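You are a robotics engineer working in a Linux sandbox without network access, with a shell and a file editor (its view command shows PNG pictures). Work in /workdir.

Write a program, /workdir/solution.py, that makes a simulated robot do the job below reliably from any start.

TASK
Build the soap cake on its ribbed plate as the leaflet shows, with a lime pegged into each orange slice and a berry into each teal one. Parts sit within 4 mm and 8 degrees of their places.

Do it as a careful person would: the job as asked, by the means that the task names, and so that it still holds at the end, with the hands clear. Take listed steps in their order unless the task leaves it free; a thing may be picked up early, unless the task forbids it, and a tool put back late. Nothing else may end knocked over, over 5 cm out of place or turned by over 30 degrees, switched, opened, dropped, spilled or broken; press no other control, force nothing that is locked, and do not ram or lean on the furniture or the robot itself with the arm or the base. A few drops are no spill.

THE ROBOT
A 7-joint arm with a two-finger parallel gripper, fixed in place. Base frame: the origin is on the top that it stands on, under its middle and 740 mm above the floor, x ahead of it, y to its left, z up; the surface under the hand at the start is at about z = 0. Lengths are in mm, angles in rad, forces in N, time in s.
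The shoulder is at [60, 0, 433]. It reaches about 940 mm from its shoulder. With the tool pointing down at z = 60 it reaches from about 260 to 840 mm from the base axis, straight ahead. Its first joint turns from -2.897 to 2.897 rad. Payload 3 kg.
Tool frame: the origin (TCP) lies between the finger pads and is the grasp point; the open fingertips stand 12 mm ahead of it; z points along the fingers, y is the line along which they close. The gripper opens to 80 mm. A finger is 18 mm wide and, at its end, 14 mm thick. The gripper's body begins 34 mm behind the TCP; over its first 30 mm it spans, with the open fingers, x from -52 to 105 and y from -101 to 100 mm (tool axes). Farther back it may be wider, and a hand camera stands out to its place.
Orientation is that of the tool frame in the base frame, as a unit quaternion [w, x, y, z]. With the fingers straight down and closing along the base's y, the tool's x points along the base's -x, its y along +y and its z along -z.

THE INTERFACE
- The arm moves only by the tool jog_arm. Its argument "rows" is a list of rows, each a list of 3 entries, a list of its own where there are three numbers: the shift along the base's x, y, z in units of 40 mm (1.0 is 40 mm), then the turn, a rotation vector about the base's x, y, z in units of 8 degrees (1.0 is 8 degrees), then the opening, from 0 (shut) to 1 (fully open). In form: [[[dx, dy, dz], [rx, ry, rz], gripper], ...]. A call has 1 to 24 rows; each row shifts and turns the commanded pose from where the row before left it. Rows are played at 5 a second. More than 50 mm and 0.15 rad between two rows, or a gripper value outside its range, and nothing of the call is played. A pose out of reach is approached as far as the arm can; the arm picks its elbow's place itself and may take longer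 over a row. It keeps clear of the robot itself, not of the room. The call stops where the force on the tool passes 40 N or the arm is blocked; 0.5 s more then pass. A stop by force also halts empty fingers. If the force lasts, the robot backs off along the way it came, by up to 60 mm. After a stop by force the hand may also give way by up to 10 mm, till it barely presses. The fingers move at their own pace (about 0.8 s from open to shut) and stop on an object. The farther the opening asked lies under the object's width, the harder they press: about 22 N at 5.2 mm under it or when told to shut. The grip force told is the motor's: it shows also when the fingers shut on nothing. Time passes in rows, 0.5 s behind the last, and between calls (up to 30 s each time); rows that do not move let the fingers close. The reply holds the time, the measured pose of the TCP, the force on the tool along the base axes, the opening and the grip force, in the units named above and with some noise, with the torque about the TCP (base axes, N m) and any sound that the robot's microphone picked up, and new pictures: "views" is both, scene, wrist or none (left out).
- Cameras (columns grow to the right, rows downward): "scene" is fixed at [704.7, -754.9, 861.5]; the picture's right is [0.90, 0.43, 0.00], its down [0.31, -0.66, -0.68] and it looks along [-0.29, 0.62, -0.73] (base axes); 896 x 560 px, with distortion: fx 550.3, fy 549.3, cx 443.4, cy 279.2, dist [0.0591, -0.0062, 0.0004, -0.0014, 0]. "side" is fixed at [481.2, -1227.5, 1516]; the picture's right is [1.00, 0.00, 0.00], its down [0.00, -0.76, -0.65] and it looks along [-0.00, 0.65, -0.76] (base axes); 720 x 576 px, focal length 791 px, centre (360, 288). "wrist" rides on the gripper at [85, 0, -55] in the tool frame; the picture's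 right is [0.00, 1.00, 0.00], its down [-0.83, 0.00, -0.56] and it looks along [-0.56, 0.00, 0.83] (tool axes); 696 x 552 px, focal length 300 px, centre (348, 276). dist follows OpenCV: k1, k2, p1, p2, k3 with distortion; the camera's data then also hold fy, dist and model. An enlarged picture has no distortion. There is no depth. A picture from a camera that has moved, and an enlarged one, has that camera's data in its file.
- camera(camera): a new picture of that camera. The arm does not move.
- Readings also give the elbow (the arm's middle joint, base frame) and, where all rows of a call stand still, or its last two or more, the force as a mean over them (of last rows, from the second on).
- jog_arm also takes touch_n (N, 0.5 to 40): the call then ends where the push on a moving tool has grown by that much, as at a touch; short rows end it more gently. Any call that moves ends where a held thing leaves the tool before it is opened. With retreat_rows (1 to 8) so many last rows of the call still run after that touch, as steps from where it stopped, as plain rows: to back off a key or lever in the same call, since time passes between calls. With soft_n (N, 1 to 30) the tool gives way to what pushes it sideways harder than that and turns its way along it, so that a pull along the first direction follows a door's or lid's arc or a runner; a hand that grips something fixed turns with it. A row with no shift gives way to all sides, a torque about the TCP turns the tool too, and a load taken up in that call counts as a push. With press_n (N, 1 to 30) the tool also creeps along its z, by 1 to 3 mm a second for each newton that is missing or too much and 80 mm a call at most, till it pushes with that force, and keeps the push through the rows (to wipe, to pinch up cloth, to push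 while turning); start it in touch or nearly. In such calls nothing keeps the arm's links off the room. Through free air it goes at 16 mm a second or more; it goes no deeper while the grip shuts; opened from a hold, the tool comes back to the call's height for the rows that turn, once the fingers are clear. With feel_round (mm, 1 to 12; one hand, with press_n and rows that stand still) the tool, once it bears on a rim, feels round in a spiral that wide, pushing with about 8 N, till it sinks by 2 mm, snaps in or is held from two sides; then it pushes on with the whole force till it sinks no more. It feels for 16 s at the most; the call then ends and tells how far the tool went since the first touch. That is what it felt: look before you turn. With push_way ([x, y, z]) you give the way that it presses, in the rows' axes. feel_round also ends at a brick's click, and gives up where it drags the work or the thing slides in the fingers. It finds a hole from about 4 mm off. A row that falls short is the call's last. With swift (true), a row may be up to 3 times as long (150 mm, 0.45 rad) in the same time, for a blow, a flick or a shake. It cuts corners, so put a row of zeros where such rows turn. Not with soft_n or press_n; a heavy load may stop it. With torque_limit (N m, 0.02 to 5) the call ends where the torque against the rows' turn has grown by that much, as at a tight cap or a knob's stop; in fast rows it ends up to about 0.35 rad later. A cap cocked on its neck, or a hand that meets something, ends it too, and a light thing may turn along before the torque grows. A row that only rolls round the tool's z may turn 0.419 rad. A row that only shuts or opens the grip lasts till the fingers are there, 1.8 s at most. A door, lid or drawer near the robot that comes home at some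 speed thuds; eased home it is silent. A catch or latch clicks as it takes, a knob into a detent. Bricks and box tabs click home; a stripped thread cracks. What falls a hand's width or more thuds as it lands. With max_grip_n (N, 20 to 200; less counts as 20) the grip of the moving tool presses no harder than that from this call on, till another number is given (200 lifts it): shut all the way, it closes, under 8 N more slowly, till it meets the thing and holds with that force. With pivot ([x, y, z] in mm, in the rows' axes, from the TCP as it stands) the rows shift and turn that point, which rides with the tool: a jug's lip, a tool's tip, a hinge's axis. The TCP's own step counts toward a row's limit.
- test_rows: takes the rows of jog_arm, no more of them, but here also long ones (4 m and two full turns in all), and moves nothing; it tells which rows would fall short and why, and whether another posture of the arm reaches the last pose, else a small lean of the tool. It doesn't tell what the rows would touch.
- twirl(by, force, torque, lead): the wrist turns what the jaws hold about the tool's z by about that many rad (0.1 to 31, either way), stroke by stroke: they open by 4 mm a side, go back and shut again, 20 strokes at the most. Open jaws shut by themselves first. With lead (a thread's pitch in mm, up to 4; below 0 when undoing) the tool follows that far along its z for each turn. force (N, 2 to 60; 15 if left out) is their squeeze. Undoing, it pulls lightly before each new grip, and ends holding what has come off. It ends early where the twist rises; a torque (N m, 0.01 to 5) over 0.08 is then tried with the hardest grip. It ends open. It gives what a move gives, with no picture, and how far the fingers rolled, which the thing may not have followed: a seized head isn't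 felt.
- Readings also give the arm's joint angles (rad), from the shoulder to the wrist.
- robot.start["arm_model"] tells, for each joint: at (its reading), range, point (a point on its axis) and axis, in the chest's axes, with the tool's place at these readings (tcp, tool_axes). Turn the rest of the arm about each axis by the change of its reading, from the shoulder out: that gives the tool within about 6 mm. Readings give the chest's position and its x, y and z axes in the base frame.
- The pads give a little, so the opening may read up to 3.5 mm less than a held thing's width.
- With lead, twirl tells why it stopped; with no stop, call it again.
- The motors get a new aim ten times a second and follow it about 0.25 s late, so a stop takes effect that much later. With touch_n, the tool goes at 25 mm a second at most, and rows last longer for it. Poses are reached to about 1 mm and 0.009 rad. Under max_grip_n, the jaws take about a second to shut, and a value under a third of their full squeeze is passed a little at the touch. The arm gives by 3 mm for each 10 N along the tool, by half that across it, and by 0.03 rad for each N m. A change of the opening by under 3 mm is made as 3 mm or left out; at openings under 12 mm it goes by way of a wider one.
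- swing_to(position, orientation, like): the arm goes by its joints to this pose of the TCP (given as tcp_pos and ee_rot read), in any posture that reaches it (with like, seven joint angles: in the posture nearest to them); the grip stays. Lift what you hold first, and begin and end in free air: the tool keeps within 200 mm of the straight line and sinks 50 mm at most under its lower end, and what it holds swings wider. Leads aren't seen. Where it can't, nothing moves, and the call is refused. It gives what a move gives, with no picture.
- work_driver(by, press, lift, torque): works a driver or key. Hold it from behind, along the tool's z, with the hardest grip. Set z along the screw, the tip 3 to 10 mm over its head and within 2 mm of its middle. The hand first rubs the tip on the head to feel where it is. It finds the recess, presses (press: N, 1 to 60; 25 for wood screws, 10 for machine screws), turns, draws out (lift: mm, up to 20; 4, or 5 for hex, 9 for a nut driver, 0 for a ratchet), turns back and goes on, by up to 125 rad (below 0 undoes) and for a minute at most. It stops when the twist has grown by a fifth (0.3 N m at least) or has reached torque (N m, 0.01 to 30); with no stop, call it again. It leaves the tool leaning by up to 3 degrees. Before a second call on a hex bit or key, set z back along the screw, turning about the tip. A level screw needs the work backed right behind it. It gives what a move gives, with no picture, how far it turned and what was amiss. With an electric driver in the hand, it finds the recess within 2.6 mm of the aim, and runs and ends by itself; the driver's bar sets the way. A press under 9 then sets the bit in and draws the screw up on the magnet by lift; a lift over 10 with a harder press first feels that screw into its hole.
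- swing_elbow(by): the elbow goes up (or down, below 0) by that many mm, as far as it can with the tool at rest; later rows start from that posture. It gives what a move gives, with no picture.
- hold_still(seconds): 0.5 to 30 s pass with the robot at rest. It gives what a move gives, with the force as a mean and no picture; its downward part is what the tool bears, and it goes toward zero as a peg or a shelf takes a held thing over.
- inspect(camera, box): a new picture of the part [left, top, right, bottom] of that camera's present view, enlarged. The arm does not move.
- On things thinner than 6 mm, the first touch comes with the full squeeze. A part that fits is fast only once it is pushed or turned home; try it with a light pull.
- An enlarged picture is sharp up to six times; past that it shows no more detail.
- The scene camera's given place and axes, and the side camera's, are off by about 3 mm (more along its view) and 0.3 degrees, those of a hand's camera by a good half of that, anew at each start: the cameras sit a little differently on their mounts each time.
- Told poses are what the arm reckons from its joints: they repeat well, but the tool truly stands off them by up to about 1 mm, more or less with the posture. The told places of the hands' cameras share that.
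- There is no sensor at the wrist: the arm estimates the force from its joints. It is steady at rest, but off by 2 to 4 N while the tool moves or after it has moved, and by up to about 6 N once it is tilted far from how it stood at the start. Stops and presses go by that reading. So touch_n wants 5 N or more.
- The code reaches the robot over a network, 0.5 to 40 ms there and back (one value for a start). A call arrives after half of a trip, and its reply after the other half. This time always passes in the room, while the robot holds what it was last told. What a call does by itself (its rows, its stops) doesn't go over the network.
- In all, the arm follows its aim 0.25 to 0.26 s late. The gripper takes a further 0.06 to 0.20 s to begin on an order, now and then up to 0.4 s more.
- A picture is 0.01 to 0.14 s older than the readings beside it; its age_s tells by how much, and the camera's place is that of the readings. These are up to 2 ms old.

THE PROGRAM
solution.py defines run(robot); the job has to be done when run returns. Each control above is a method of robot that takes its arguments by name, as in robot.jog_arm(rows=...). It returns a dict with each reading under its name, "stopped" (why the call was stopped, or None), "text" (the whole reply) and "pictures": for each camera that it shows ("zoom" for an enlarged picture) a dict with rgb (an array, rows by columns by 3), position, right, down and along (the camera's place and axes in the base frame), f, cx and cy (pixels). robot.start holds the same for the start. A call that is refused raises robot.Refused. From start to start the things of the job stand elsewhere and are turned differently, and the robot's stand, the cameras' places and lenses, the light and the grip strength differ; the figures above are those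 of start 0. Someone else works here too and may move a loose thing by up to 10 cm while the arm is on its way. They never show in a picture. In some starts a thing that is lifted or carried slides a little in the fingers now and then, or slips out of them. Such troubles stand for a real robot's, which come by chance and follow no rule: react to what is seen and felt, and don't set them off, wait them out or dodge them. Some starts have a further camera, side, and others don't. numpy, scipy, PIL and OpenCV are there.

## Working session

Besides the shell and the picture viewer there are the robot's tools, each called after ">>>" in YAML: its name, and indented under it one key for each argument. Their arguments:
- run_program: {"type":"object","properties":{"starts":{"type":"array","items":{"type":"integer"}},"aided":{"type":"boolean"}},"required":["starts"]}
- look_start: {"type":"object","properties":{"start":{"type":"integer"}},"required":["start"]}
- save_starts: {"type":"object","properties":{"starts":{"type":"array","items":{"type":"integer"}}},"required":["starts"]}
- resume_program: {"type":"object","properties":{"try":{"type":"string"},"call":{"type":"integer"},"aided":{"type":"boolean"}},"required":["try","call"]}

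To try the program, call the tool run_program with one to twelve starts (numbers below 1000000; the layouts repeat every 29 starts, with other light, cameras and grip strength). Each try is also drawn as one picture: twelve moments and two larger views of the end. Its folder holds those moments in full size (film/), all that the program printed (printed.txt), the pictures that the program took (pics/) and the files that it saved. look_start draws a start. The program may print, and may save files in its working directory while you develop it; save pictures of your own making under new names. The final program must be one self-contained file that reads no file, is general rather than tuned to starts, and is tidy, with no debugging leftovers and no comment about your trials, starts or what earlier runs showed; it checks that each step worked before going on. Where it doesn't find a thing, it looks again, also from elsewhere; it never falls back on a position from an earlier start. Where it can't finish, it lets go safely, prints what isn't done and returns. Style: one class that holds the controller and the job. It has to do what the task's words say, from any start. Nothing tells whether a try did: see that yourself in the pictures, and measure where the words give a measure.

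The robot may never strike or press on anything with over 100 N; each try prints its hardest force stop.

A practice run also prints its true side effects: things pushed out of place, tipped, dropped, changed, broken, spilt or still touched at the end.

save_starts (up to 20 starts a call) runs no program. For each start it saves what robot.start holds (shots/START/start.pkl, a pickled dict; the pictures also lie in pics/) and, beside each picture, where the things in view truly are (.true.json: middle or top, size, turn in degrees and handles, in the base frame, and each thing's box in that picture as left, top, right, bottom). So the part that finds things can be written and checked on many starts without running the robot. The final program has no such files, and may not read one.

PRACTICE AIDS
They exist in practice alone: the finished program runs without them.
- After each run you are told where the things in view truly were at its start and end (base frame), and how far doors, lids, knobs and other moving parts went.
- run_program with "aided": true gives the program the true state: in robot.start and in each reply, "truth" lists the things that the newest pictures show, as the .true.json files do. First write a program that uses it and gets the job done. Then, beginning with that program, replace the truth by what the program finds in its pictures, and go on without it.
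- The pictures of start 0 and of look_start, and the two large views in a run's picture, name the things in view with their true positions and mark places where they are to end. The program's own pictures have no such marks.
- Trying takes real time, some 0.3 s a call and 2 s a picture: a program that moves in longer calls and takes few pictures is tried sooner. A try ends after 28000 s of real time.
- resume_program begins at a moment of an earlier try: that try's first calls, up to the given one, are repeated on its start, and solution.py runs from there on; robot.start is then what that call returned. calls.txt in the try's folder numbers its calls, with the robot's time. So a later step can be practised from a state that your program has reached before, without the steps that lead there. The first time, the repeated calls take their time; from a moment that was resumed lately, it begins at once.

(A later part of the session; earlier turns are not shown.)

>>> run_program:
  starts: [1,2,4,6,8,11,12,16,22,23,27,28]

```text
start 1: the program ran to its end; ended at 806 s after 636 calls; force stops 0; side effects: none; picture: runs/023_start1/film.png
truly, at the start (base frame, mm): lemongrass soap slice middle [553.0, 213.0, 29.0], turned -68.0 degrees; pegged soap lime middle [175.0, 11.0, 16.0], turned -42.0 degrees; mint soap slice middle [444.0, 281.0, 23.0], turned -107.0 degrees; soap berry middle [201.0, 78.0, 9.0], turned -30.0 degrees; lemongrass soap slice middle [865.0, 212.0, 29.0], turned 43.0 degrees; pegged soap lime middle [173.0, -67.0, 25.0], turned -178.0 degrees; mint soap slice middle [577.0, 405.0, 24.0], turned -98.0 degrees; soap berry middle [409.0, -30.0, 26.0], turned -124.0 degrees; lemongrass soap slice middle [838.0, 332.0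, 25.0], turned 155.0 degrees; pegged soap lime middle [483.0, -93.0, 25.0], turned -171.0 degrees; mint soap slice middle [664.0, 134.0, 29.0], turned -123.0 degrees; soap berry middle [368.0, -258.0, 26.0], turned -160.0 degrees; lemongrass soap slice middle [627.0, -15.0, 29.0], turned -45.0 degrees; pegged soap lime middle [533.0, -51.0, 25.0], turned -126.0 degrees; mint soap slice middle [738.0, 176.0, 29.0], turned -128.0 degrees; soap berry middle [496.0, -145.0, 26.0], turned 52.0 degrees
truly, at the end (base frame, mm): lemongrass soap slice middle [426.0, 47.0, 45.0], turned -135.0 degrees; pegged soap lime middle [164.0, 1.0, 7.0], turned -156.0 degrees; mint soap slice middle [465.0, 31.0, 45.0], turned -90.0 degrees; soap berry middle [201.0, 78.0, 9.0], turned -30.0 degrees; lemongrass soap slice middle [426.0, 127.0, 45.0], turned 135.0 degrees; pegged soap lime middle [507.0, 45.0, 69.0], turned 44.0 degrees; mint soap slice middle [465.0, 143.0, 45.0], turned 90.0 degrees; soap berry middle [409.0, -30.0, 26.0], turned -124.0 degrees; lemongrass soap slice middle [504.0, 47.0, 45.0], turned -45.0 degrees; pegged soap lime middle [425.0, 45.0, 69.0], turned -45.0 degrees; mint soap slice middle [410.0, 87.0, 45.0], turned -180.0 degrees; soap berry middle [368.0, -258.0, 26.0], turned -160.0 degrees; lemongrass soap slice middle [505.0, 126.0, 45.0], turned 45.0 degrees; pegged soap lime middle [507.0, 128.0, 69.0], turned -45.0 degrees; mint soap slice middle [522.0, 86.0, 45.0], turned -1.0 degrees; soap berry middle [496.0, -145.0, 26.0], turned 52.0 degrees
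1612s 4 setbacks; CUT

start 2: the program ran to its end; ended at 825 s after 625 calls; force stops 0; side effects: none; picture: runs/023_start2/film.png
truly, at the start (base frame, mm): lemongrass soap slice middle [356.0, 219.0, 20.0], turned 63.0 degrees; pegged soap lime middle [160.0, -79.0, 25.0], turned 150.0 degrees; mint soap slice middle [776.0, 401.0, 24.0], turned -76.0 degrees; soap berry middle [209.0, -104.0, 26.0], turned -165.0 degrees; lemongrass soap slice middle [801.0, 114.0, 29.0], turned -132.0 degrees; pegged soap lime middle [224.0, -189.0, 25.0], turned 26.0 degrees; mint soap slice middle [578.0, 402.0, 24.0], turned 36.0 degrees; soap berry middle [503.0, -60.0, 26.0], turned 41.0 degrees; lemongrass soap slice middle [884.0, 211.0, 29.0], turned 28.0 degrees; pegged soap lime middle [445.0, -151.0, 16.0], turned -52.0 degrees; mint soap slice middle [641.0, 114.0, 29.0], turned 57.0 degrees; soap berry middle [395.0, -223.0, 26.0], turned 14.0 degrees; lemongrass soap slice middle [603.0, 182.0, 29.0], turned 135.0 degrees; pegged soap lime middle [465.0, -133.0, 25.0], turned 35.0 degrees; mint soap slice middle [691.0, 212.0, 29.0], turned -80.0 degrees; soap berry middle [554.0, 1.0, 26.0], turned 103.0 degrees
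truly, at the end (base frame, mm): lemongrass soap slice middle [505.0, 47.0, 45.0], turned -44.0 degrees; pegged soap lime middle [122.0, -75.0, 10.0], turned -42.0 degrees; mint soap slice middle [464.0, 143.0, 45.0], turned 90.0 degrees; soap berry middle [209.0, -104.0, 26.0], turned -165.0 degrees; lemongrass soap slice middle [426.0, 126.0, 45.0], turned 135.0 degrees; pegged soap lime middle [507.0, 45.0, 69.0], turned 45.0 degrees; mint soap slice middle [465.0, 30.0, 45.0], turned -90.0 degrees; soap berry middle [503.0, -60.0, 26.0], turned 41.0 degrees; lemongrass soap slice middle [426.0, 47.0, 45.0], turned -135.0 degrees; pegged soap lime middle [424.0, 46.0, 69.0], turned 135.0 degrees; mint soap slice middle [410.0, 86.0, 45.0], turned -179.0 degrees; soap berry middle [395.0, -223.0, 26.0], turned 14.0 degrees; lemongrass soap slice middle [505.0, 127.0, 45.0], turned 45.0 degrees; pegged soap lime middle [507.0, 129.0, 69.0], turned 135.0 degrees; mint soap slice middle [521.0, 86.0, 45.0], turned 0.0 degrees; soap berry middle [554.0, 1.0, 26.0], turned 103.0 degrees
1603s 5 setbacks; CUT

start 4: the program ran to its end; ended at 893 s after 686 calls; force stops 0; side effects: none; picture: runs/023_start4/film.png
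truly, at the start (base frame, mm): lemongrass soap slice middle [517.0, 341.0, 24.0], turned -115.0 degrees; pegged soap lime middle [235.0, 18.0, 25.0], turned -143.0 degrees; mint soap slice middle [692.0, 300.0, 29.0], turned -31.0 degrees; soap berry middle [346.0, 135.0, 26.0], turned -123.0 degrees; lemongrass soap slice middle [767.0, 216.0, 29.0], turned 135.0 degrees; pegged soap lime middle [223.0, -70.0, 16.0], turned -137.0 degrees; mint soap slice middle [466.0, 424.0, 20.0], turned 41.0 degrees; soap berry middle [676.0, 32.0, 26.0], turned 97.0 degrees; lemongrass soap slice middle [766.0, 345.0, 29.0], turned 135.0 degrees; pegged soap lime middle [525.0, -51.0, 25.0], turned 55.0 degrees; mint soap slice middle [598.0, -1.0, 29.0], turned 127.0 degrees; soap berry middle [281.0, -190.0, 26.0], turned 60.0 degrees; lemongrass soap slice middle [688.0, 167.0, 29.0], turned 137.0 degrees; pegged soap lime middle [466.0, -121.0, 25.0], turned 176.0 degrees; mint soap slice middle [837.0, 294.0, 29.0], turned 109.0 degrees; soap berry middle [578.0, -81.0, 26.0], turned 178.0 degrees
truly, at the end (base frame, mm): lemongrass soap slice middle [541.0, 82.0, 45.0], turned -45.0 degrees; pegged soap lime middle [460.0, 162.0, 69.0], turned -135.0 degrees; mint soap slice middle [501.0, 178.0, 45.0], turned 89.0 degrees; soap berry middle [499.0, 62.0, 70.0], turned 158.0 degrees; lemongrass soap slice middle [462.0, 161.0, 45.0], turned 135.0 degrees; pegged soap lime middle [543.0, 163.0, 69.0], turned 134.0 degrees; mint soap slice middle [444.0, 122.0, 45.0], turned 179.0 degrees; soap berry middle [442.0, 122.0, 70.0], turned -179.0 degrees; lemongrass soap slice middle [460.0, 82.0, 45.0], turned -136.0 degrees; pegged soap lime middle [459.0, 80.0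, 69.0], turned 135.0 degrees; mint soap slice middle [556.0, 122.0, 45.0], turned 1.0 degrees; soap berry middle [558.0, 121.0, 70.0], turned 143.0 degrees; lemongrass soap slice middle [541.0, 161.0, 45.0], turned 45.0 degrees; pegged soap lime middle [544.0, 80.0, 69.0], turned -135.0 degrees; mint soap slice middle [500.0, 65.0, 45.0], turned -91.0 degrees; soap berry middle [500.0, 181.0, 70.0], turned -110.0 degrees
1769s 2 setbacks; The cake is complete.

start 6: the program ran to its end; ended at 1154 s after 861 calls; force stops 0; side effects: none; picture: runs/023_start6/film.png
truly, at the start (base frame, mm): lemongrass soap slice middle [567.0, 413.0, 20.0], turned 52.0 degrees; pegged soap lime middle [207.0, -4.0, 13.0], turned 139.0 degrees; mint soap slice middle [546.0, 255.0, 29.0], turned 171.0 degrees; soap berry middle [221.0, -170.0, 26.0], turned 18.0 degrees; lemongrass soap slice middle [732.0, 181.0, 29.0], turned 135.0 degrees; pegged soap lime middle [222.0, 52.0, 16.0], turned 52.0 degrees; mint soap slice middle [665.0, 374.0, 29.0], turned 135.0 degrees; soap berry middle [431.0, -60.0, 26.0], turned -37.0 degrees; lemongrass soap slice middle [883.0, 216.0, 29.0], turned 79.0 degrees; pegged soap lime middle [496.0, -129.0, 25.0], turned 0.0 degrees; mint soap slice middle [558.0, -63.0, 29.0], turned 115.0 degrees; soap berry middle [380.0, -240.0, 26.0], turned -91.0 degrees; lemongrass soap slice middle [603.0, 182.0, 29.0], turned 135.0 degrees; pegged soap lime middle [419.0, -101.0, 29.0], turned -135.0 degrees; mint soap slice middle [817.0, 150.0, 29.0], turned 116.0 degrees; soap berry middle [445.0, -168.0, 26.0], turned 2.0 degrees
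truly, at the end (base frame, mm): lemongrass soap slice middle [506.0, 126.0, 45.0], turned 45.0 degrees; pegged soap lime middle [506.0, 44.0, 69.0], turned 45.0 degrees; mint soap slice middle [521.0, 86.0, 45.0], turned 0.0 degrees; soap berry middle [407.0, 86.0, 70.0], turned 40.0 degrees; lemongrass soap slice middle [427.0, 126.0, 45.0], turned 135.0 degrees; pegged soap lime middle [425.0, 127.0, 69.0], turned 46.0 degrees; mint soap slice middle [410.0, 86.0, 45.0], turned -180.0 degrees; soap berry middle [465.0, 27.0, 70.0], turned -37.0 degrees; lemongrass soap slice middle [505.0, 46.0, 45.0], turned -46.0 degrees; pegged soap lime middle [509.0, 128.0, 69.0], turned -44.0 degrees; mint soap slice middle [466.0, 30.0, 45.0], turned -90.0 degrees; soap berry middle [466.0, 145.0, 70.0], turned 150.0 degrees; lemongrass soap slice middle [426.0, 47.0, 45.0], turned -134.0 degrees; pegged soap lime middle [424.0, 46.0, 69.0], turned 136.0 degrees; mint soap slice middle [466.0, 142.0, 45.0], turned 90.0 degrees; soap berry middle [524.0, 85.0, 70.0], turned 75.0 degrees
2157s 5 setbacks; The cake is complete.

start 8: the program ran to its end; ended at 794 s after 602 calls; force stops 0; side effects: none; picture: runs/023_start8/film.png
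truly, at the start (base frame, mm): lemongrass soap slice middle [432.0, 251.0, 25.0], turned -45.0 degrees; pegged soap lime middle [187.0, 11.0, 16.0], turned 140.0 degrees; mint soap slice middle [767.0, 398.0, 26.0], turned 141.0 degrees; soap berry middle [233.0, -155.0, 26.0], turned 115.0 degrees; lemongrass soap slice middle [836.0, 332.0, 26.0], turned 9.0 degrees; pegged soap lime middle [192.0, -125.0, 25.0], turned -46.0 degrees; mint soap slice middle [625.0, 346.0, 29.0], turned 48.0 degrees; soap berry middle [600.0, 48.0, 26.0], turned -142.0 degrees; lemongrass soap slice middle [730.0, 309.0, 29.0], turned 135.0 degrees; pegged soap lime middle [502.0, -122.0, 25.0], turned -153.0 degrees; mint soap slice middle [602.0, 157.0, 29.0], turned -70.0 degrees; soap berry middle [375.0, -213.0, 26.0], turned -92.0 degrees; lemongrass soap slice middle [563.0, -24.0, 29.0], turned 175.0 degrees; pegged soap lime middle [443.0, -207.0, 25.0], turned -24.0 degrees; mint soap slice middle [667.0, 246.0, 29.0], turned 135.0 degrees; soap berry middle [412.0, -166.0, 26.0], turned 79.0 degrees
truly, at the end (base frame, mm): lemongrass soap slice middle [426.0, 47.0, 45.0], turned -136.0 degrees; pegged soap lime middle [178.0, -1.0, 7.0], turned 18.0 degrees; mint soap slice middle [465.0, 30.0, 45.0], turned -90.0 degrees; soap berry middle [233.0, -155.0, 26.0], turned 115.0 degrees; lemongrass soap slice middle [427.0, 126.0, 45.0], turned 135.0 degrees; pegged soap lime middle [508.0, 44.0, 69.0], turned 44.0 degrees; mint soap slice middle [522.0, 86.0, 45.0], turned 0.0 degrees; soap berry middle [600.0, 48.0, 26.0], turned -142.0 degrees; lemongrass soap slice middle [506.0, 125.0, 45.0], turned 45.0 degrees; pegged soap lime middle [508.0, 127.0, 69.0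], turned -45.0 degrees; mint soap slice middle [410.0, 87.0, 45.0], turned 180.0 degrees; soap berry middle [375.0, -213.0, 26.0], turned -92.0 degrees; lemongrass soap slice middle [506.0, 47.0, 45.0], turned -45.0 degrees; pegged soap lime middle [425.0, 46.0, 69.0], turned 135.0 degrees; mint soap slice middle [465.0, 142.0, 45.0], turned 90.0 degrees; soap berry middle [412.0, -166.0, 26.0], turned 79.0 degrees
1551s 4 setbacks; CUT

start 11: the program ran to its end; ended at 922 s after 730 calls; force stops 0; side effects: none; picture: runs/023_start11/film.png
truly, at the start (base frame, mm): lemongrass soap slice middle [564.0, 208.0, 29.0], turned 81.0 degrees; pegged soap lime middle [228.0, 24.0, 16.0], turned -95.0 degrees; mint soap slice middle [392.0, 309.0, 20.0], turned -117.0 degrees; soap berry middle [233.0, -174.0, 26.0], turned 77.0 degrees; lemongrass soap slice middle [740.0, 169.0, 29.0], turned -10.0 degrees; pegged soap lime middle [380.0, 186.0, 16.0], turned -21.0 degrees; mint soap slice middle [666.0, 419.0, 29.0], turned 136.0 degrees; soap berry middle [453.0, -208.0, 26.0], turned 146.0 degrees; lemongrass soap slice middle [782.0, 340.0, 29.0], turned -38.0 degrees; pegged soap lime middle [394.0, -15.0, 25.0], turned 32.0 degrees; mint soap slice middle [628.0, 28.0, 29.0], turned 151.0 degrees; soap berry middle [328.0, -236.0, 26.0], turned 49.0 degrees; lemongrass soap slice middle [617.0, 147.0, 29.0], turned 136.0 degrees; pegged soap lime middle [451.0, -63.0, 16.0], turned -60.0 degrees; mint soap slice middle [667.0, 246.0, 29.0], turned 135.0 degrees; soap berry middle [402.0, -175.0, 26.0], turned -161.0 degrees
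truly, at the end (base frame, mm): lemongrass soap slice middle [426.0, 47.0, 45.0], turned -135.0 degrees; pegged soap lime middle [425.0, 128.0, 69.0], turned 45.0 degrees; mint soap slice middle [522.0, 85.0, 45.0], turned -1.0 degrees; soap berry middle [465.0, 146.0, 70.0], turned -145.0 degrees; lemongrass soap slice middle [505.0, 46.0, 45.0], turned -46.0 degrees; pegged soap lime middle [424.0, 46.0, 69.0], turned -45.0 degrees; mint soap slice middle [465.0, 143.0, 45.0], turned 91.0 degrees; soap berry middle [525.0, 86.0, 70.0], turned -177.0 degrees; lemongrass soap slice middle [426.0, 126.0, 45.0], turned 135.0 degrees; pegged soap lime middle [507.0, 45.0, 69.0], turned 45.0 degrees; mint soap slice middle [466.0, 30.0, 45.0], turned -90.0 degrees; soap berry middle [466.0, 28.0, 70.0], turned 174.0 degrees; lemongrass soap slice middle [504.0, 127.0, 45.0], turned 45.0 degrees; pegged soap lime middle [507.0, 129.0, 69.0], turned 134.0 degrees; mint soap slice middle [409.0, 86.0, 45.0], turned -179.0 degrees; soap berry middle [407.0, 87.0, 70.0], turned -128.0 degrees
1759s 1 setbacks; The cake is complete.

start 12: the program ran to its end; ended at 864 s after 659 calls; force stops 0; side effects: none; picture: runs/023_start12/film.png
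truly, at the start (base frame, mm): lemongrass soap slice middle [568.0, 190.0, 29.0], turned 117.0 degrees; pegged soap lime middle [179.0, -38.0, 25.0], turned 162.0 degrees; mint soap slice middle [347.0, 247.0, 20.0], turned 132.0 degrees; soap berry middle [174.0, -157.0, 18.0], turned -47.0 degrees; lemongrass soap slice middle [732.0, 181.0, 29.0], turned 135.0 degrees; pegged soap lime middle [224.0, 5.0, 25.0], turned 106.0 degrees; mint soap slice middle [426.0, 322.0, 20.0], turned -25.0 degrees; soap berry middle [403.0, -26.0, 26.0], turned 90.0 degrees; lemongrass soap slice middle [663.0, 225.0, 29.0], turned 35.0 degrees; pegged soap lime middle [379.0, -141.0, 29.0], turned 74.0 degrees; mint soap slice middle [662.0, 103.0, 29.0], turned 49.0 degrees; soap berry middle [250.0, -204.0, 26.0], turned -64.0 degrees; lemongrass soap slice middle [600.0, 2.0, 29.0], turned 70.0 degrees; pegged soap lime middle [438.0, -49.0, 16.0], turned -154.0 degrees; mint soap slice middle [805.0, 360.0, 26.0], turned 59.0 degrees; soap berry middle [507.0, -67.0, 26.0], turned -103.0 degrees
truly, at the end (base frame, mm): lemongrass soap slice middle [425.0, 125.0, 45.0], turned 135.0 degrees; pegged soap lime middle [185.0, -43.0, 16.0], turned -25.0 degrees; mint soap slice middle [409.0, 85.0, 45.0], turned -180.0 degrees; soap berry middle [174.0, -157.0, 18.0], turned -47.0 degrees; lemongrass soap slice middle [504.0, 126.0, 45.0], turned 45.0 degrees; pegged soap lime middle [426.0, 45.0, 69.0], turned -45.0 degrees; mint soap slice middle [521.0, 85.0, 45.0], turned 0.0 degrees; soap berry middle [440.0, -189.0, 26.0], turned 45.0 degrees; lemongrass soap slice middle [427.0, 47.0, 45.0], turned -135.0 degrees; mint soap slice middle [464.0, 142.0, 45.0],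 turned 90.0 degrees; soap berry middle [250.0, -204.0, 26.0], turned -64.0 degrees; lemongrass soap slice middle [505.0, 47.0, 45.0], turned -45.0 degrees; pegged soap lime middle [337.0, -365.0, 9.0], turned 119.0 degrees; mint soap slice middle [465.0, 30.0, 45.0], turned -90.0 degrees; soap berry middle [507.0, -67.0, 26.0], turned -103.0 degrees; round rose soap middle [464.0, 86.0, 54.0], turned -142.0 degrees
1663s 7 setbacks; CUT

start 16: the program ran to its end; ended at 1058 s after 776 calls; force stops 0; side effects: none; picture: runs/023_start16/film.png
truly, at the start (base frame, mm): lemongrass soap slice middle [549.0, 394.0, 20.0], turned 15.0 degrees; pegged soap lime middle [395.0, 205.0, 16.0], turned 177.0 degrees; mint soap slice middle [460.0, 329.0, 20.0], turned -30.0 degrees; soap berry middle [279.0, 63.0, 26.0], turned 102.0 degrees; lemongrass soap slice middle [750.0, 153.0, 29.0], turned 127.0 degrees; pegged soap lime middle [194.0, -40.0, 25.0], turned -20.0 degrees; mint soap slice middle [706.0, 467.0, 26.0], turned -30.0 degrees; soap berry middle [527.0, -79.0, 26.0], turned -144.0 degrees; lemongrass soap slice middle [733.0, 287.0, 29.0], turned 124.0 degrees; pegged soap lime middle [327.0, -88.0, 29.0], turned -135.0 degrees; mint soap slice middle [662.0, 94.0, 29.0], turned -150.0 degrees; soap berry middle [303.0, -224.0, 26.0], turned -55.0 degrees; lemongrass soap slice middle [594.0, 204.0, 29.0], turned 55.0 degrees; pegged soap lime middle [595.0, 6.0, 25.0], turned 167.0 degrees; mint soap slice middle [667.0, 246.0, 29.0], turned 135.0 degrees; soap berry middle [435.0, -195.0, 26.0], turned -123.0 degrees
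truly, at the end (base frame, mm): lemongrass soap slice middle [505.0, 46.0, 45.0], turned -45.0 degrees; pegged soap lime middle [422.0, 44.0, 72.0], turned 135.0 degrees; mint soap slice middle [409.0, 86.0, 45.0], turned 179.0 degrees; soap berry middle [279.0, 63.0, 26.0], turned 102.0 degrees; lemongrass soap slice middle [505.0, 125.0, 45.0], turned 46.0 degrees; pegged soap lime middle [141.0, -35.0, 16.0], turned 145.0 degrees; mint soap slice middle [521.0, 86.0, 45.0], turned 0.0 degrees; soap berry middle [527.0, -79.0, 26.0], turned -144.0 degrees; lemongrass soap slice middle [424.0, 125.0, 45.0], turned 135.0 degrees; pegged soap lime middle [506.0, 44.0, 69.0], turned -135.0 degrees; mint soap slice middle [465.0, 29.0, 45.0], turned -91.0 degrees; soap berry middle [303.0, -224.0, 26.0], turned -55.0 degrees; lemongrass soap slice middle [423.0, 47.0, 48.0], turned -136.0 degrees; pegged soap lime middle [507.0, 128.0, 69.0], turned 134.0 degrees; mint soap slice middle [465.0, 143.0, 45.0], turned 90.0 degrees; soap berry middle [435.0, -195.0, 26.0], turned -123.0 degrees
1941s 18 setbacks; CUT

start 22: the program ran to its end; ended at 1012 s after 795 calls; force stops 1, the hardest at 40 N; side effects: none; picture: runs/023_start22/film.png
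truly, at the start (base frame, mm): lemongrass soap slice middle [551.0, 233.0, 29.0], turned -42.0 degrees; pegged soap lime middle [356.0, 26.0, 16.0], turned -39.0 degrees; mint soap slice middle [732.0, 439.0, 25.0], turned -79.0 degrees; soap berry middle [199.0, -127.0, 26.0], turned 128.0 degrees; lemongrass soap slice middle [880.0, 240.0, 29.0], turned 152.0 degrees; pegged soap lime middle [214.0, 6.0, 14.0], turned -44.0 degrees; mint soap slice middle [605.0, 413.0, 27.0], turned -168.0 degrees; soap berry middle [486.0, -152.0, 26.0], turned 69.0 degrees; lemongrass soap slice middle [802.0, 154.0, 29.0], turned -44.0 degrees; pegged soap lime middle [327.0, -88.0, 29.0], turned -135.0 degrees; mint soap slice middle [697.0, 125.0, 29.0], turned 172.0 degrees; soap berry middle [378.0, -208.0, 26.0], turned -78.0 degrees; lemongrass soap slice middle [648.0, 219.0, 29.0], turned 49.0 degrees; pegged soap lime middle [430.0, -59.0, 25.0], turned 24.0 degrees; mint soap slice middle [718.0, 271.0, 29.0], turned 149.0 degrees; soap berry middle [505.0, -93.0, 26.0], turned -98.0 degrees
truly, at the end (base frame, mm): lemongrass soap slice middle [426.0, 46.0, 45.0], turned -136.0 degrees; pegged soap lime middle [424.0, 45.0, 69.0], turned -45.0 degrees; mint soap slice middle [410.0, 86.0, 45.0], turned -180.0 degrees; soap berry middle [464.0, 146.0, 70.0], turned -94.0 degrees; lemongrass soap slice middle [505.0, 47.0, 45.0], turned -45.0 degrees; pegged soap lime middle [508.0, 128.0, 69.0], turned -45.0 degrees; mint soap slice middle [465.0, 143.0, 45.0], turned 90.0 degrees; soap berry middle [466.0, 27.0, 70.0], turned 141.0 degrees; lemongrass soap slice middle [426.0, 126.0, 45.0], turned 134.0 degrees; pegged soap lime middle [424.0, 128.0, 69.0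], turned -135.0 degrees; mint soap slice middle [466.0, 30.0, 45.0], turned -91.0 degrees; soap berry middle [525.0, 86.0, 70.0], turned -83.0 degrees; lemongrass soap slice middle [505.0, 126.0, 45.0], turned 45.0 degrees; pegged soap lime middle [507.0, 45.0, 69.0], turned 43.0 degrees; mint soap slice middle [522.0, 86.0, 45.0], turned 0.0 degrees; soap berry middle [409.0, 86.0, 70.0], turned -85.0 degrees
2017s 0 setbacks; The cake is complete.

start 23: the program ran to its end; ended at 1223 s after 974 calls; force stops 1, the hardest at 40 N; side effects: none; picture: runs/023_start23/film.png
truly, at the start (base frame, mm): lemongrass soap slice middle [450.0, 277.0, 23.0], turned -140.0 degrees; pegged soap lime middle [235.0, 8.0, 25.0], turned -123.0 degrees; mint soap slice middle [375.0, 205.0, 23.0], turned -116.0 degrees; soap berry middle [228.0, 101.0, 9.0], turned 43.0 degrees; lemongrass soap slice middle [767.0, 216.0, 29.0], turned 135.0 degrees; pegged soap lime middle [236.0, -76.0, 25.0], turned -127.0 degrees; mint soap slice middle [592.0, 400.0, 26.0], turned 27.0 degrees; soap berry middle [641.0, -19.0, 26.0], turned -124.0 degrees; lemongrass soap slice middle [812.0, 397.0, 29.0], turned 12.0 degrees; pegged soap lime middle [532.0, -59.0, 25.0], turned -129.0 degrees; mint soap slice middle [703.0, 152.0, 29.0], turned 135.0 degrees; soap berry middle [322.0, -92.0, 30.0], turned -135.0 degrees; lemongrass soap slice middle [676.0, 254.0, 29.0], turned -97.0 degrees; pegged soap lime middle [440.0, 28.0, 16.0], turned 134.0 degrees; mint soap slice middle [823.0, 165.0, 29.0], turned 123.0 degrees; soap berry middle [488.0, -163.0, 26.0], turned 110.0 degrees
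truly, at the end (base frame, mm): lemongrass soap slice middle [541.0, 82.0, 45.0], turned -45.0 degrees; pegged soap lime middle [543.0, 80.0, 69.0], turned -135.0 degrees; mint soap slice middle [500.0, 177.0, 45.0], turned 90.0 degrees; soap berry middle [499.0, 63.0, 70.0], turned -171.0 degrees; lemongrass soap slice middle [461.0, 162.0, 45.0], turned 134.0 degrees; pegged soap lime middle [459.0, 165.0, 69.0], turned -134.0 degrees; mint soap slice middle [500.0, 65.0, 45.0], turned -91.0 degrees; soap berry middle [559.0, 122.0, 70.0], turned -43.0 degrees; lemongrass soap slice middle [540.0, 161.0, 45.0], turned 45.0 degrees; pegged soap lime middle [459.0, 81.0, 69.0], turned -46.0 degrees; mint soap slice middle [446.0, 122.0, 45.0], turned -180.0 degrees; soap berry middle [443.0, 122.0, 70.0], turned -97.0 degrees; lemongrass soap slice middle [461.0, 82.0, 45.0], turned -136.0 degrees; pegged soap lime middle [541.0, 163.0, 69.0], turned -45.0 degrees; mint soap slice middle [556.0, 121.0, 45.0], turned 0.0 degrees; soap berry middle [501.0, 180.0, 70.0], turned -155.0 degrees
2326s 4 setbacks; The cake is complete.

start 27: the program ran to its end; ended at 1040 s after 825 calls; force stops 0; side effects: none; picture: runs/023_start27/film.png
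truly, at the start (base frame, mm): lemongrass soap slice middle [491.0, 343.0, 20.0], turned 52.0 degrees; pegged soap lime middle [427.0, 213.0, 25.0], turned 135.0 degrees; mint soap slice middle [585.0, 286.0, 29.0], turned -42.0 degrees; soap berry middle [200.0, 45.0, 9.0], turned 50.0 degrees; lemongrass soap slice middle [826.0, 172.0, 29.0], turned -135.0 degrees; pegged soap lime middle [182.0, -29.0, 14.0], turned -43.0 degrees; mint soap slice middle [713.0, 414.0, 29.0], turned -136.0 degrees; soap berry middle [593.0, -62.0, 26.0], turned 80.0 degrees; lemongrass soap slice middle [693.0, 222.0, 29.0], turned -154.0 degrees; pegged soap lime middle [477.0, -138.0, 25.0], turned -53.0 degrees; mint soap slice middle [739.0, 109.0, 29.0], turned -143.0 degrees; soap berry middle [267.0, -177.0, 26.0], turned -46.0 degrees; lemongrass soap slice middle [603.0, 182.0, 29.0], turned 135.0 degrees; pegged soap lime middle [518.0, -68.0, 25.0], turned -157.0 degrees; mint soap slice middle [812.0, 349.0, 27.0], turned 70.0 degrees; soap berry middle [581.0, -19.0, 26.0], turned 29.0 degrees
truly, at the end (base frame, mm): lemongrass soap slice middle [427.0, 126.0, 45.0], turned 135.0 degrees; pegged soap lime middle [426.0, 128.0, 69.0], turned 45.0 degrees; mint soap slice middle [411.0, 87.0, 45.0], turned -180.0 degrees; soap berry middle [523.0, 86.0, 70.0], turned -46.0 degrees; lemongrass soap slice middle [505.0, 126.0, 45.0], turned 45.0 degrees; pegged soap lime middle [508.0, 128.0, 69.0], turned -45.0 degrees; mint soap slice middle [465.0, 143.0, 45.0], turned 91.0 degrees; soap berry middle [464.0, 146.0, 70.0], turned 173.0 degrees; lemongrass soap slice middle [506.0, 47.0, 45.0], turned -45.0 degrees; pegged soap lime middle [509.0, 45.0, 69.0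], turned -135.0 degrees; mint soap slice middle [521.0, 86.0, 45.0], turned 0.0 degrees; soap berry middle [408.0, 87.0, 70.0], turned 112.0 degrees; lemongrass soap slice middle [427.0, 46.0, 45.0], turned -135.0 degrees; pegged soap lime middle [426.0, 45.0, 69.0], turned -45.0 degrees; mint soap slice middle [466.0, 30.0, 45.0], turned -90.0 degrees; soap berry middle [466.0, 28.0, 70.0], turned -23.0 degrees
1982s 2 setbacks; The cake is complete.

start 28: the program ran to its end; ended at 977 s after 766 calls; force stops 0; side effects: none; picture: runs/023_start28/film.png
truly, at the start (base frame, mm): lemongrass soap slice middle [531.0, 378.0, 29.0], turned -175.0 degrees; pegged soap lime middle [195.0, 86.0, 16.0], turned 167.0 degrees; mint soap slice middle [614.0, 557.0, 20.0], turned -77.0 degrees; soap berry middle [274.0, 167.0, 17.0], turned 179.0 degrees; lemongrass soap slice middle [767.0, 287.0, 29.0], turned 135.0 degrees; pegged soap lime middle [221.0, -45.0, 25.0], turned 100.0 degrees; mint soap slice middle [644.0, 435.0, 29.0], turned 39.0 degrees; soap berry middle [507.0, 87.0, 18.0], turned -46.0 degrees; lemongrass soap slice middle [870.0, 257.0, 29.0], turned 124.0 degrees; pegged soap lime middle [542.0, -16.0, 25.0], turned -71.0 degrees; mint soap slice middle [600.0, 86.0, 29.0], turned -162.0 degrees; soap berry middle [379.0, -140.0, 26.0], turned 15.0 degrees; lemongrass soap slice middle [724.0, 194.0, 29.0], turned -61.0 degrees; pegged soap lime middle [509.0, -64.0, 25.0], turned -135.0 degrees; mint soap slice middle [702.0, 352.0, 29.0], turned 135.0 degrees; soap berry middle [415.0, -35.0, 30.0], turned -135.0 degrees
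truly, at the end (base frame, mm): lemongrass soap slice middle [461.0, 232.0, 45.0], turned 135.0 degrees; pegged soap lime middle [542.0, 151.0, 69.0], turned -135.0 degrees; mint soap slice middle [501.0, 247.0, 45.0], turned 91.0 degrees; soap berry middle [501.0, 133.0, 70.0], turned -172.0 degrees; lemongrass soap slice middle [461.0, 152.0, 45.0], turned -135.0 degrees; pegged soap lime middle [460.0, 233.0, 69.0], turned -135.0 degrees; mint soap slice middle [445.0, 194.0, 45.0], turned 180.0 degrees; soap berry middle [501.0, 249.0, 70.0], turned 7.0 degrees; lemongrass soap slice middle [541.0, 232.0, 45.0], turned 45.0 degrees; pegged soap lime middle [543.0, 233.0, 69.0], turned -45.0 degrees; mint soap slice middle [557.0, 192.0, 45.0], turned 0.0 degrees; soap berry middle [560.0, 192.0, 70.0], turned 64.0 degrees; lemongrass soap slice middle [541.0, 153.0, 45.0], turned -44.0 degrees; pegged soap lime middle [460.0, 151.0, 69.0], turned -45.0 degrees; mint soap slice middle [501.0, 136.0, 45.0], turned -90.0 degrees; soap berry middle [442.0, 194.0, 70.0], turned -120.0 degrees
1936s 3 setbacks; The cake is complete.
```

```bash
cd /workdir/tmp && cp -r ../src ../src_023; python lg.py 023 1 2 8 12 -m 16 | cut -c1-150
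```

```text
== 023_start1
   91 REFUSED swing_to it found no way there; nothing moved [-2.5, 1.5, 1.83, 2.89, -0.84, 1.74, -1.92] [-2.49, 1.46, 1.57, 2.92, -1.09, 1.64, -1.94]
   96 REFUSED swing_to it found no way there; nothing moved [-2.56, 0.92, 1.76, 2.97, -0.79, 1.22, -2.21] [-1.98, 1.19, 1.69, 2.92, -0.98, 1.53, -2.33
       (x1 more)
 188 PICK orange [864.5 212.1 27.6] t0 h43 cost 3.5 w54/80 [866. 221. 44.] lean 34 cam 34 sl 0 -> [425. 47. 25.] t0 l34 0s #24 call 184
   227 descend [415. 130. 62.] lean 34 cam 34 sl 0 to -0.7 short 2.6 err [-0. 0.5] 0.3deg F [ 1.4 -0.4 -0.8] STOP
   231 descend [414. 129. 62.] lean 34 cam 34 sl 0 to -0.7 short 2.3 err [ 0.2 -0.6] 0.4deg F [ 1. -0.5 -2.6] STOP
   233 fit check_load orange #29 d [-0. -0. 0.] r [ 0.1 -0. 0.1] sup 0.43
   234 descend [415. 131. 62.] lean 34 cam 34 sl 0 to -0.7 short 2.9 err [-0.9 -0.7] 0.3deg F [ 1.4 -1.1 -1.3] STOP
 563 PICK lime [172.9 -65.2 25.5] t0 h3 cost 6.5 w45/59 [174. -67. 33.] lean 41 cam 39 sl 11 way [ 21. -15.] -> [570. 282. 9.] t0 l41 15s #88 call 460
   626 rec lime [569.6 281.9 25.2] t0 h1 sup 1.05 n3 #92
 658 PICK SWIVEL lime [175.5 12.2 16.2] t0 h-43 open 41 [193. 14. 23.] lean 18 cam -18 sl 0 az -86 cost 7.9 20s #99 call 520
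   719 REFUSED swing_to it found no way there; nothing moved [-2.48, 1.48, 1.83, 2.88, -0.84, 1.73, -1.92] [-2.48, 1.44, 1.53, 2.92, -1.12, 1.61, -1.9
   724 REFUSED swing_to it found no way there; nothing moved [-2.54, 0.84, 1.75, 2.98, -0.77, 1.13, -2.24] [-1.97, 1.15, 1.67, 2.92, -0.99, 1.49, -2.3
       (x1 more)
   734 rec lime [163.7 1.6 7.7] t93 h-154 sup 1.06 n3 #101
   734 REFUSED swing_to it found no way there; nothing moved [-1.53, 0.7, 1.83, 2.93, -0.84, 1.22, -2.75] [-1.45, 1.44, 1.57, 2.91, -1.24, 1.82, -2.46
... 16 more; last:    806 ### The cake is complete.
== 023_start2
   127 rec lime [ 224. -172.6 40. ] t14 h0 sup 0.00 n3 #12
   127 rec lime [ 459.1 -139.6 36. ] t103 h-150 sup 0.36 n4 #13
   127 survey 16 plate [465. 86.4] corr [-1.1 4.2 0.3] gains [1. 1. 1.1]
   127 SEARCH [506. 45. 0.] {'lime': 2}
   171 rec lime [ 465.3 -133.1 25.7] t0 h35 sup 0.86 n3 #19
   171 rec lime [ 444.8 -151.6 17.5] t93 h133 sup 0.87 n3 #20
 497 PICK lime [ 465.3 -133.1 25.7] t0 h35 cost 0.0 w13/39 [ 465. -133. 43.] lean 0 cam 0 sl -0 -> [506. 128. 53.] t0 l0 3s #75 call 407
   522 fit check_load lime #78 d [0.3 2.2 0.1] r [-8.1 0.1 0.4] sup 0.63
   522 ### Setback: a lime part slid in the fingers.
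 535 PICK lime [ 444.8 -151.6 17.5] t93 h133 cost 2.4 w32/42 [ 443. -147. 24.] lean 1 cam -0 sl -1 -> [575. 265. 18.] t94 l2 21s #82 call 435
   598 rec lime [574.1 281.4 17. ] t92 h-26 sup 0.98 n3 #86
 693 PICK SWIVEL lime [160.4 -78.9 25.2] t0 h-30 open 60 [176. -81. 38.] lean 47 cam 47 sl -0 az 83 cost 0.5 23s #105 call 547
   758 REFUSED swing_to it found no way there; nothing moved [-1.98, 1.47, 1.91, 2.86, -0.97, 1.99, -2.59] [-1.98, 1.44, 1.65, 2.9, -1.21, 1.88, -2.59
   763 rec lime [122.5 -75.3 10. ] t103 h-41 sup 0.82 n3 #107
   763 REFUSED swing_to it found no way there; nothing moved [-2.15, 0.79, 1.89, 2.96, -0.92, 1.32, -2.86] [-2.51, 1.43, 1.57, 2.89, -1.2, 1.79, -2.36
   792 rec lime [122.9 -75.5 10.7] t103 h-41 sup 0.91 n3 #109
... 7 more; last:    825 ### The cake is complete.
== 023_start8
 479 PICK lime [ 443.6 -207. 24.9] t0 h-24 cost 8.2 w12/18 [ 437. -223. 38.] lean 62 cam 62 sl -0 -> [426. 128. 52.] t0 l62 1s #79 call 389
   498 fit check_load lime #81 d [2.3 5.5 0.5] r [-10.5 0.5 -17.2] sup 0.59
   534 rec lime [572.6 286.9 25.2] t0 h178 sup 1.06 n3 #83
 566 PICK lime [ 192.1 -125.9 24.8] t0 h134 cost 5.8 w46/52 [ 194. -127. 30.] lean 15 cam -15 sl 0 -> [508. 45. 52.] t0 l15 10s #90 call 452
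   610 fit confirm lime #95 d [ 0.9 -0.3 0.4] r [-0.3 0.6 -5.3] sup 0.96
 639 PICK SWIVEL lime [187.1 10.6 15.4] t0 h140 open 68 [203. 9. 25.] lean 13 cam -13 sl 0 az -95 cost 5.4 21s #102 call 504
   662 REFUSED swing_to it found no way there; nothing moved [0.22, 0.4, -0.31, 2.73, -0.93, 0.02, -0.29] [0.24, 0.4, -0.55, 2.93, -2.02, -0.18, -1.33
   706 REFUSED swing_to it found no way there; nothing moved [-1.22, 1.48, 1.91, 2.87, -0.98, 2.0, -2.59] [-1.21, 1.47, 1.61, 2.91, -1.26, 1.9, -2.59]
   725 rec lime [178.3 -0.4 6.5] t93 h-159 sup 1.06 n3 #104
   743 rec lime [179.1 -0.7 7.6] t92 h-146 sup 1.04 n3 #106
   743 ### Setback: no grasp for any lime part.
   767 REFUSED swing_to it found no way there; nothing moved [-1.45, 1.46, 1.88, 2.83, -0.95, 1.95, -2.48] [-1.44, 1.44, 1.57, 2.87, -1.24, 1.84, -2.4
   772 rec lime [178.6 -0.5 6.9] t92 h-152 sup 1.05 n3 #108
   772 ### Setback: no grasp for any lime part.
   772 REFUSED swing_to it found no way there; nothing moved [-1.54, 0.73, 1.78, 2.93, -0.9, 1.23, -2.75] [-1.44, 1.44, 1.57, 2.87, -1.24, 1.83, -2.48
   794 rec lime [178.6 -0.5 7.2] t92 h-157 sup 1.06 n3 #110
... 3 more; last:    794 ### The cake is complete.
== 023_start12
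   111 rec lime [187.9 -22.9 40. ] t14 h0 sup 0.00 n3 #13
   111 survey 17 plate [464.9 86.1] corr [-2.2 2. 1.8] gains [0.9 0.9 1. ]
   111 SEARCH [505. 46. 0.] {'lime': 1}
   147 rec lime [437.5 -49.2 17.1] t94 h-159 sup 1.07 n3 #19
 147 PICK orange [662.5 224.6 29.4] t0 h35 cost 0.0 w53/79 [663. 225. 37.] lean 0 cam 0 sl 0 -> [625. 341. 9.] t0 l0 2s #20 call 151
   191 rec orange [624.2 340.6 29.1] t0 h125 sup 0.89 n3 #24
 191 PICK berry [402.8 -26.3 26.1] t0 h4 cost 0.4 w20/34 [404. -26. 38.] lean 8 cam 8 sl -0 -> [ 440. -189. 9.] t0 l8 3s #25 call 184
   242 rec berry [ 439.5 -189.5 25.5] t0 h-3 sup 0.95 n3 #29
 242 PICK lime [437.5 -49.2 17.1] t94 h-159 cost 1.7 w32/42 [437. -49. 24.] lean 3 cam 2 sl -2 -> [ 323. -285. 18.] t94 l3 1s #30 call 219
   289 rec lime [ 315.8 -299.3 17.3] t95 h103 sup 1.09 n3 #34
 289 PICK orange [566.9 188.8 27.8] t8 h117 cost 0.1 w53/79 [567. 190. 36.] lean 8 cam 7 sl -3 -> [425. 126. 25.] t0 l0 1s #35 call 253
   298 fit reach_for orange #36 d [ 3.3 2.3 -0.1] r [ 0.2 -0.1 -0.8] sup 0.73
   298 ### Setback: a orange part has shifted.
 298 PICK orange [570.2 191.1 27.7] t7 h116 cost 0.1 w53/79 [571. 192. 36.] lean 7 cam 7 sl -3 -> [425. 126. 25.] t0 l0 1s #37 call 258
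   313 fit check_load orange #39 d [ 1.2 0.6 -1.4] r [-2.8 -6.8 -0.2] sup 0.94
 617 PICK lime [ 315.8 -299.3 17.3] t95 h103 cost 6.1 w46/72 [ 314. -303. 24.] lean 15 cam -15 sl 0 -> [506. 128. 53.] t5 l75 2s #91 call 493
... 21 more; last:    864 ### The cake is complete.
```

```bash
cd /workdir/tmp && python lg.py 023 16 -m 26 | cut -c1-150; grep -h -B3 -A2 "stopped.*4[0-9] N\|stopped.*force" ../runs/023_start2[23]/log.txt | grep -v "changed by as much" | cut -c1-230 | head -20
```

```text
== 023_start16
 108 PICK orange [733.8 286.5 29. ] t0 h124 cost 0.0 w53/79 [734. 287. 37.] lean 0 cam 0 sl -0 -> [426. 125. 25.] t0 l0 1s #19 call 128
   144 descend [426. 125. 52.] lean 0 cam 0 sl 0 to -0.7 short 3.7 err [-0. -0.6] 0.1deg F [ 0.2 -0.4 1.9] STOP
 214 PICK orange [594.4 205. 28.7] t0 h55 cost 0.9 w53/63 [594. 205. 46.] lean 0 cam -0 sl 0 -> [426. 46. 25.] t0 l0 1s #35 call 206
   231 stopped swing_to the held thing left the tool; the commanded pose is now the measured one [-1.4, 0.3, 1.3]
   239 SEARCH [519. 129. 123.] {'orange': 1}
   266 rec orange [529.2 137.9 85.9] t0 h-166 sup 0.25 n3 #38
   266 ### Setback: a orange part slipped out of the fingers.
   282 SEARCH [706. 241. 0.] {'orange': 1}
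   335 rec orange [707.8 -25.7 41.3] t172 h10 sup 0.13 n3 #42
   335 rec orange [474.7 128.1 12.8] t90 h90 sup 0.00 n4 #43
   335 ### Setback: not found yet: orange.
   335 SEARCH [ 308. -152. 0.] {'orange': 1}
   361 ### Setback: not found yet: orange.
   361 SEARCH [367. 187. 0.] {'orange': 1}
   394 rec orange [552. 136. 50.9] t88 h-16 sup 0.18 n3 #44
   394 ### Setback: not found yet: orange.
   394 SEARCH [647. -98. 0.] {'orange': 1}
   426 rec orange [525.1 138.2 85.3] t92 h-17 sup 0.17 n3 #45
   426 rec orange [560.8 240.6 35. ] t14 h0 sup 0.00 n3 #46
   426 ### Setback: not found yet: orange.
   426 SEARCH [507. 44. 0.] {'orange': 1}
   460 rec orange [529.5 146.5 74.6] t82 h83 sup 0.20 n3 #47
   460 ### Setback: not found yet: orange.
   460 SEARCH [706. 241. 0.] {'orange': 1}
   478 ### Setback: not found yet: orange.
   478 SEARCH [ 308. -152. 0.] {'orange': 1}
... 40 more; last:    1058 ### The cake is complete.
   180   closed 54.6 20.5
   183   fit check_load orange #26 d [-1.2  1.   0.1] r [-1.3 -4.1 -0.6] sup 0.71
   191   fit check_load orange #27 d [ 0.1 -0.   0.1] r [0.1 0.2 0.1] sup 0.67
   197   descend [516.  34.  67.] lean 37 cam 37 sl -1 to -0.7 short 2.8 err [0.3 0.2] 0.3deg F [0.4 0.2 1. ] STOP
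   199   fit check_load orange #28 d [ 0. -0. -0.] r [ 0.2  0.1 -0.1] sup 0.73
   201   descend [517.  34.  67.] lean 37 cam 37 sl -1 to -0.7 short 2.2 err [ 0.7 -0. ] 0.4deg F [-0.4  0.9  0.4] STOP
   203   fit check_load orange #29 d [-0. -0.  0.] r [ 0.  -0.1  0. ] sup 0.73
   205   descend [515.  32.  67.] lean 37 cam 37 sl -1 to -0.7 short 3.1 err [1.3 0.5] 0.2deg F [0.1 0.7 1.7] STOP
   207   fit check_load orange #30 d [-0. -0. -0.] r [ 0.1  0.  -0. ] sup 0.74
   209   descend [515.  34.  67.] lean 37 cam 37 sl -1 to -0.7 short 3.5 err [-0.  0.] 0.2deg F [0.4 1.2 1.8] STOP
   211   fit check_load orange #31 d [ 0. -0. -0.] r [ 0.  -0.1  0. ] sup 0.73
   214   descend [516.  33.  67.] lean 37 cam 37 sl -1 to -0.7 short 3.1 err [ 0.2 -0.1] 0.5deg F [-0.6  0.8  1.2] STOP
   217   hole confirm #32 [0.6 0.2 0. ]
--
   268   closed 52.6 21.0
   271   fit check_load orange #40 d [0.4 0.4 0.4] r [0.2 0.1 0.1] sup 0.84
   274   fit check_load orange #41 d [-0.1 -0.   0.1] r [ 0.1 -0.2  0. ] sup 0.76
   280   descend [506. 125.  63.] lean 0 cam 0 sl 0 to -0.7 short 0.2 err [-0.1  0.1] 0.1deg F [-1.1  0.1  1.3] STOP
   284   hole confirm #42 [-0.5 -0.1 -0. ]
--
```

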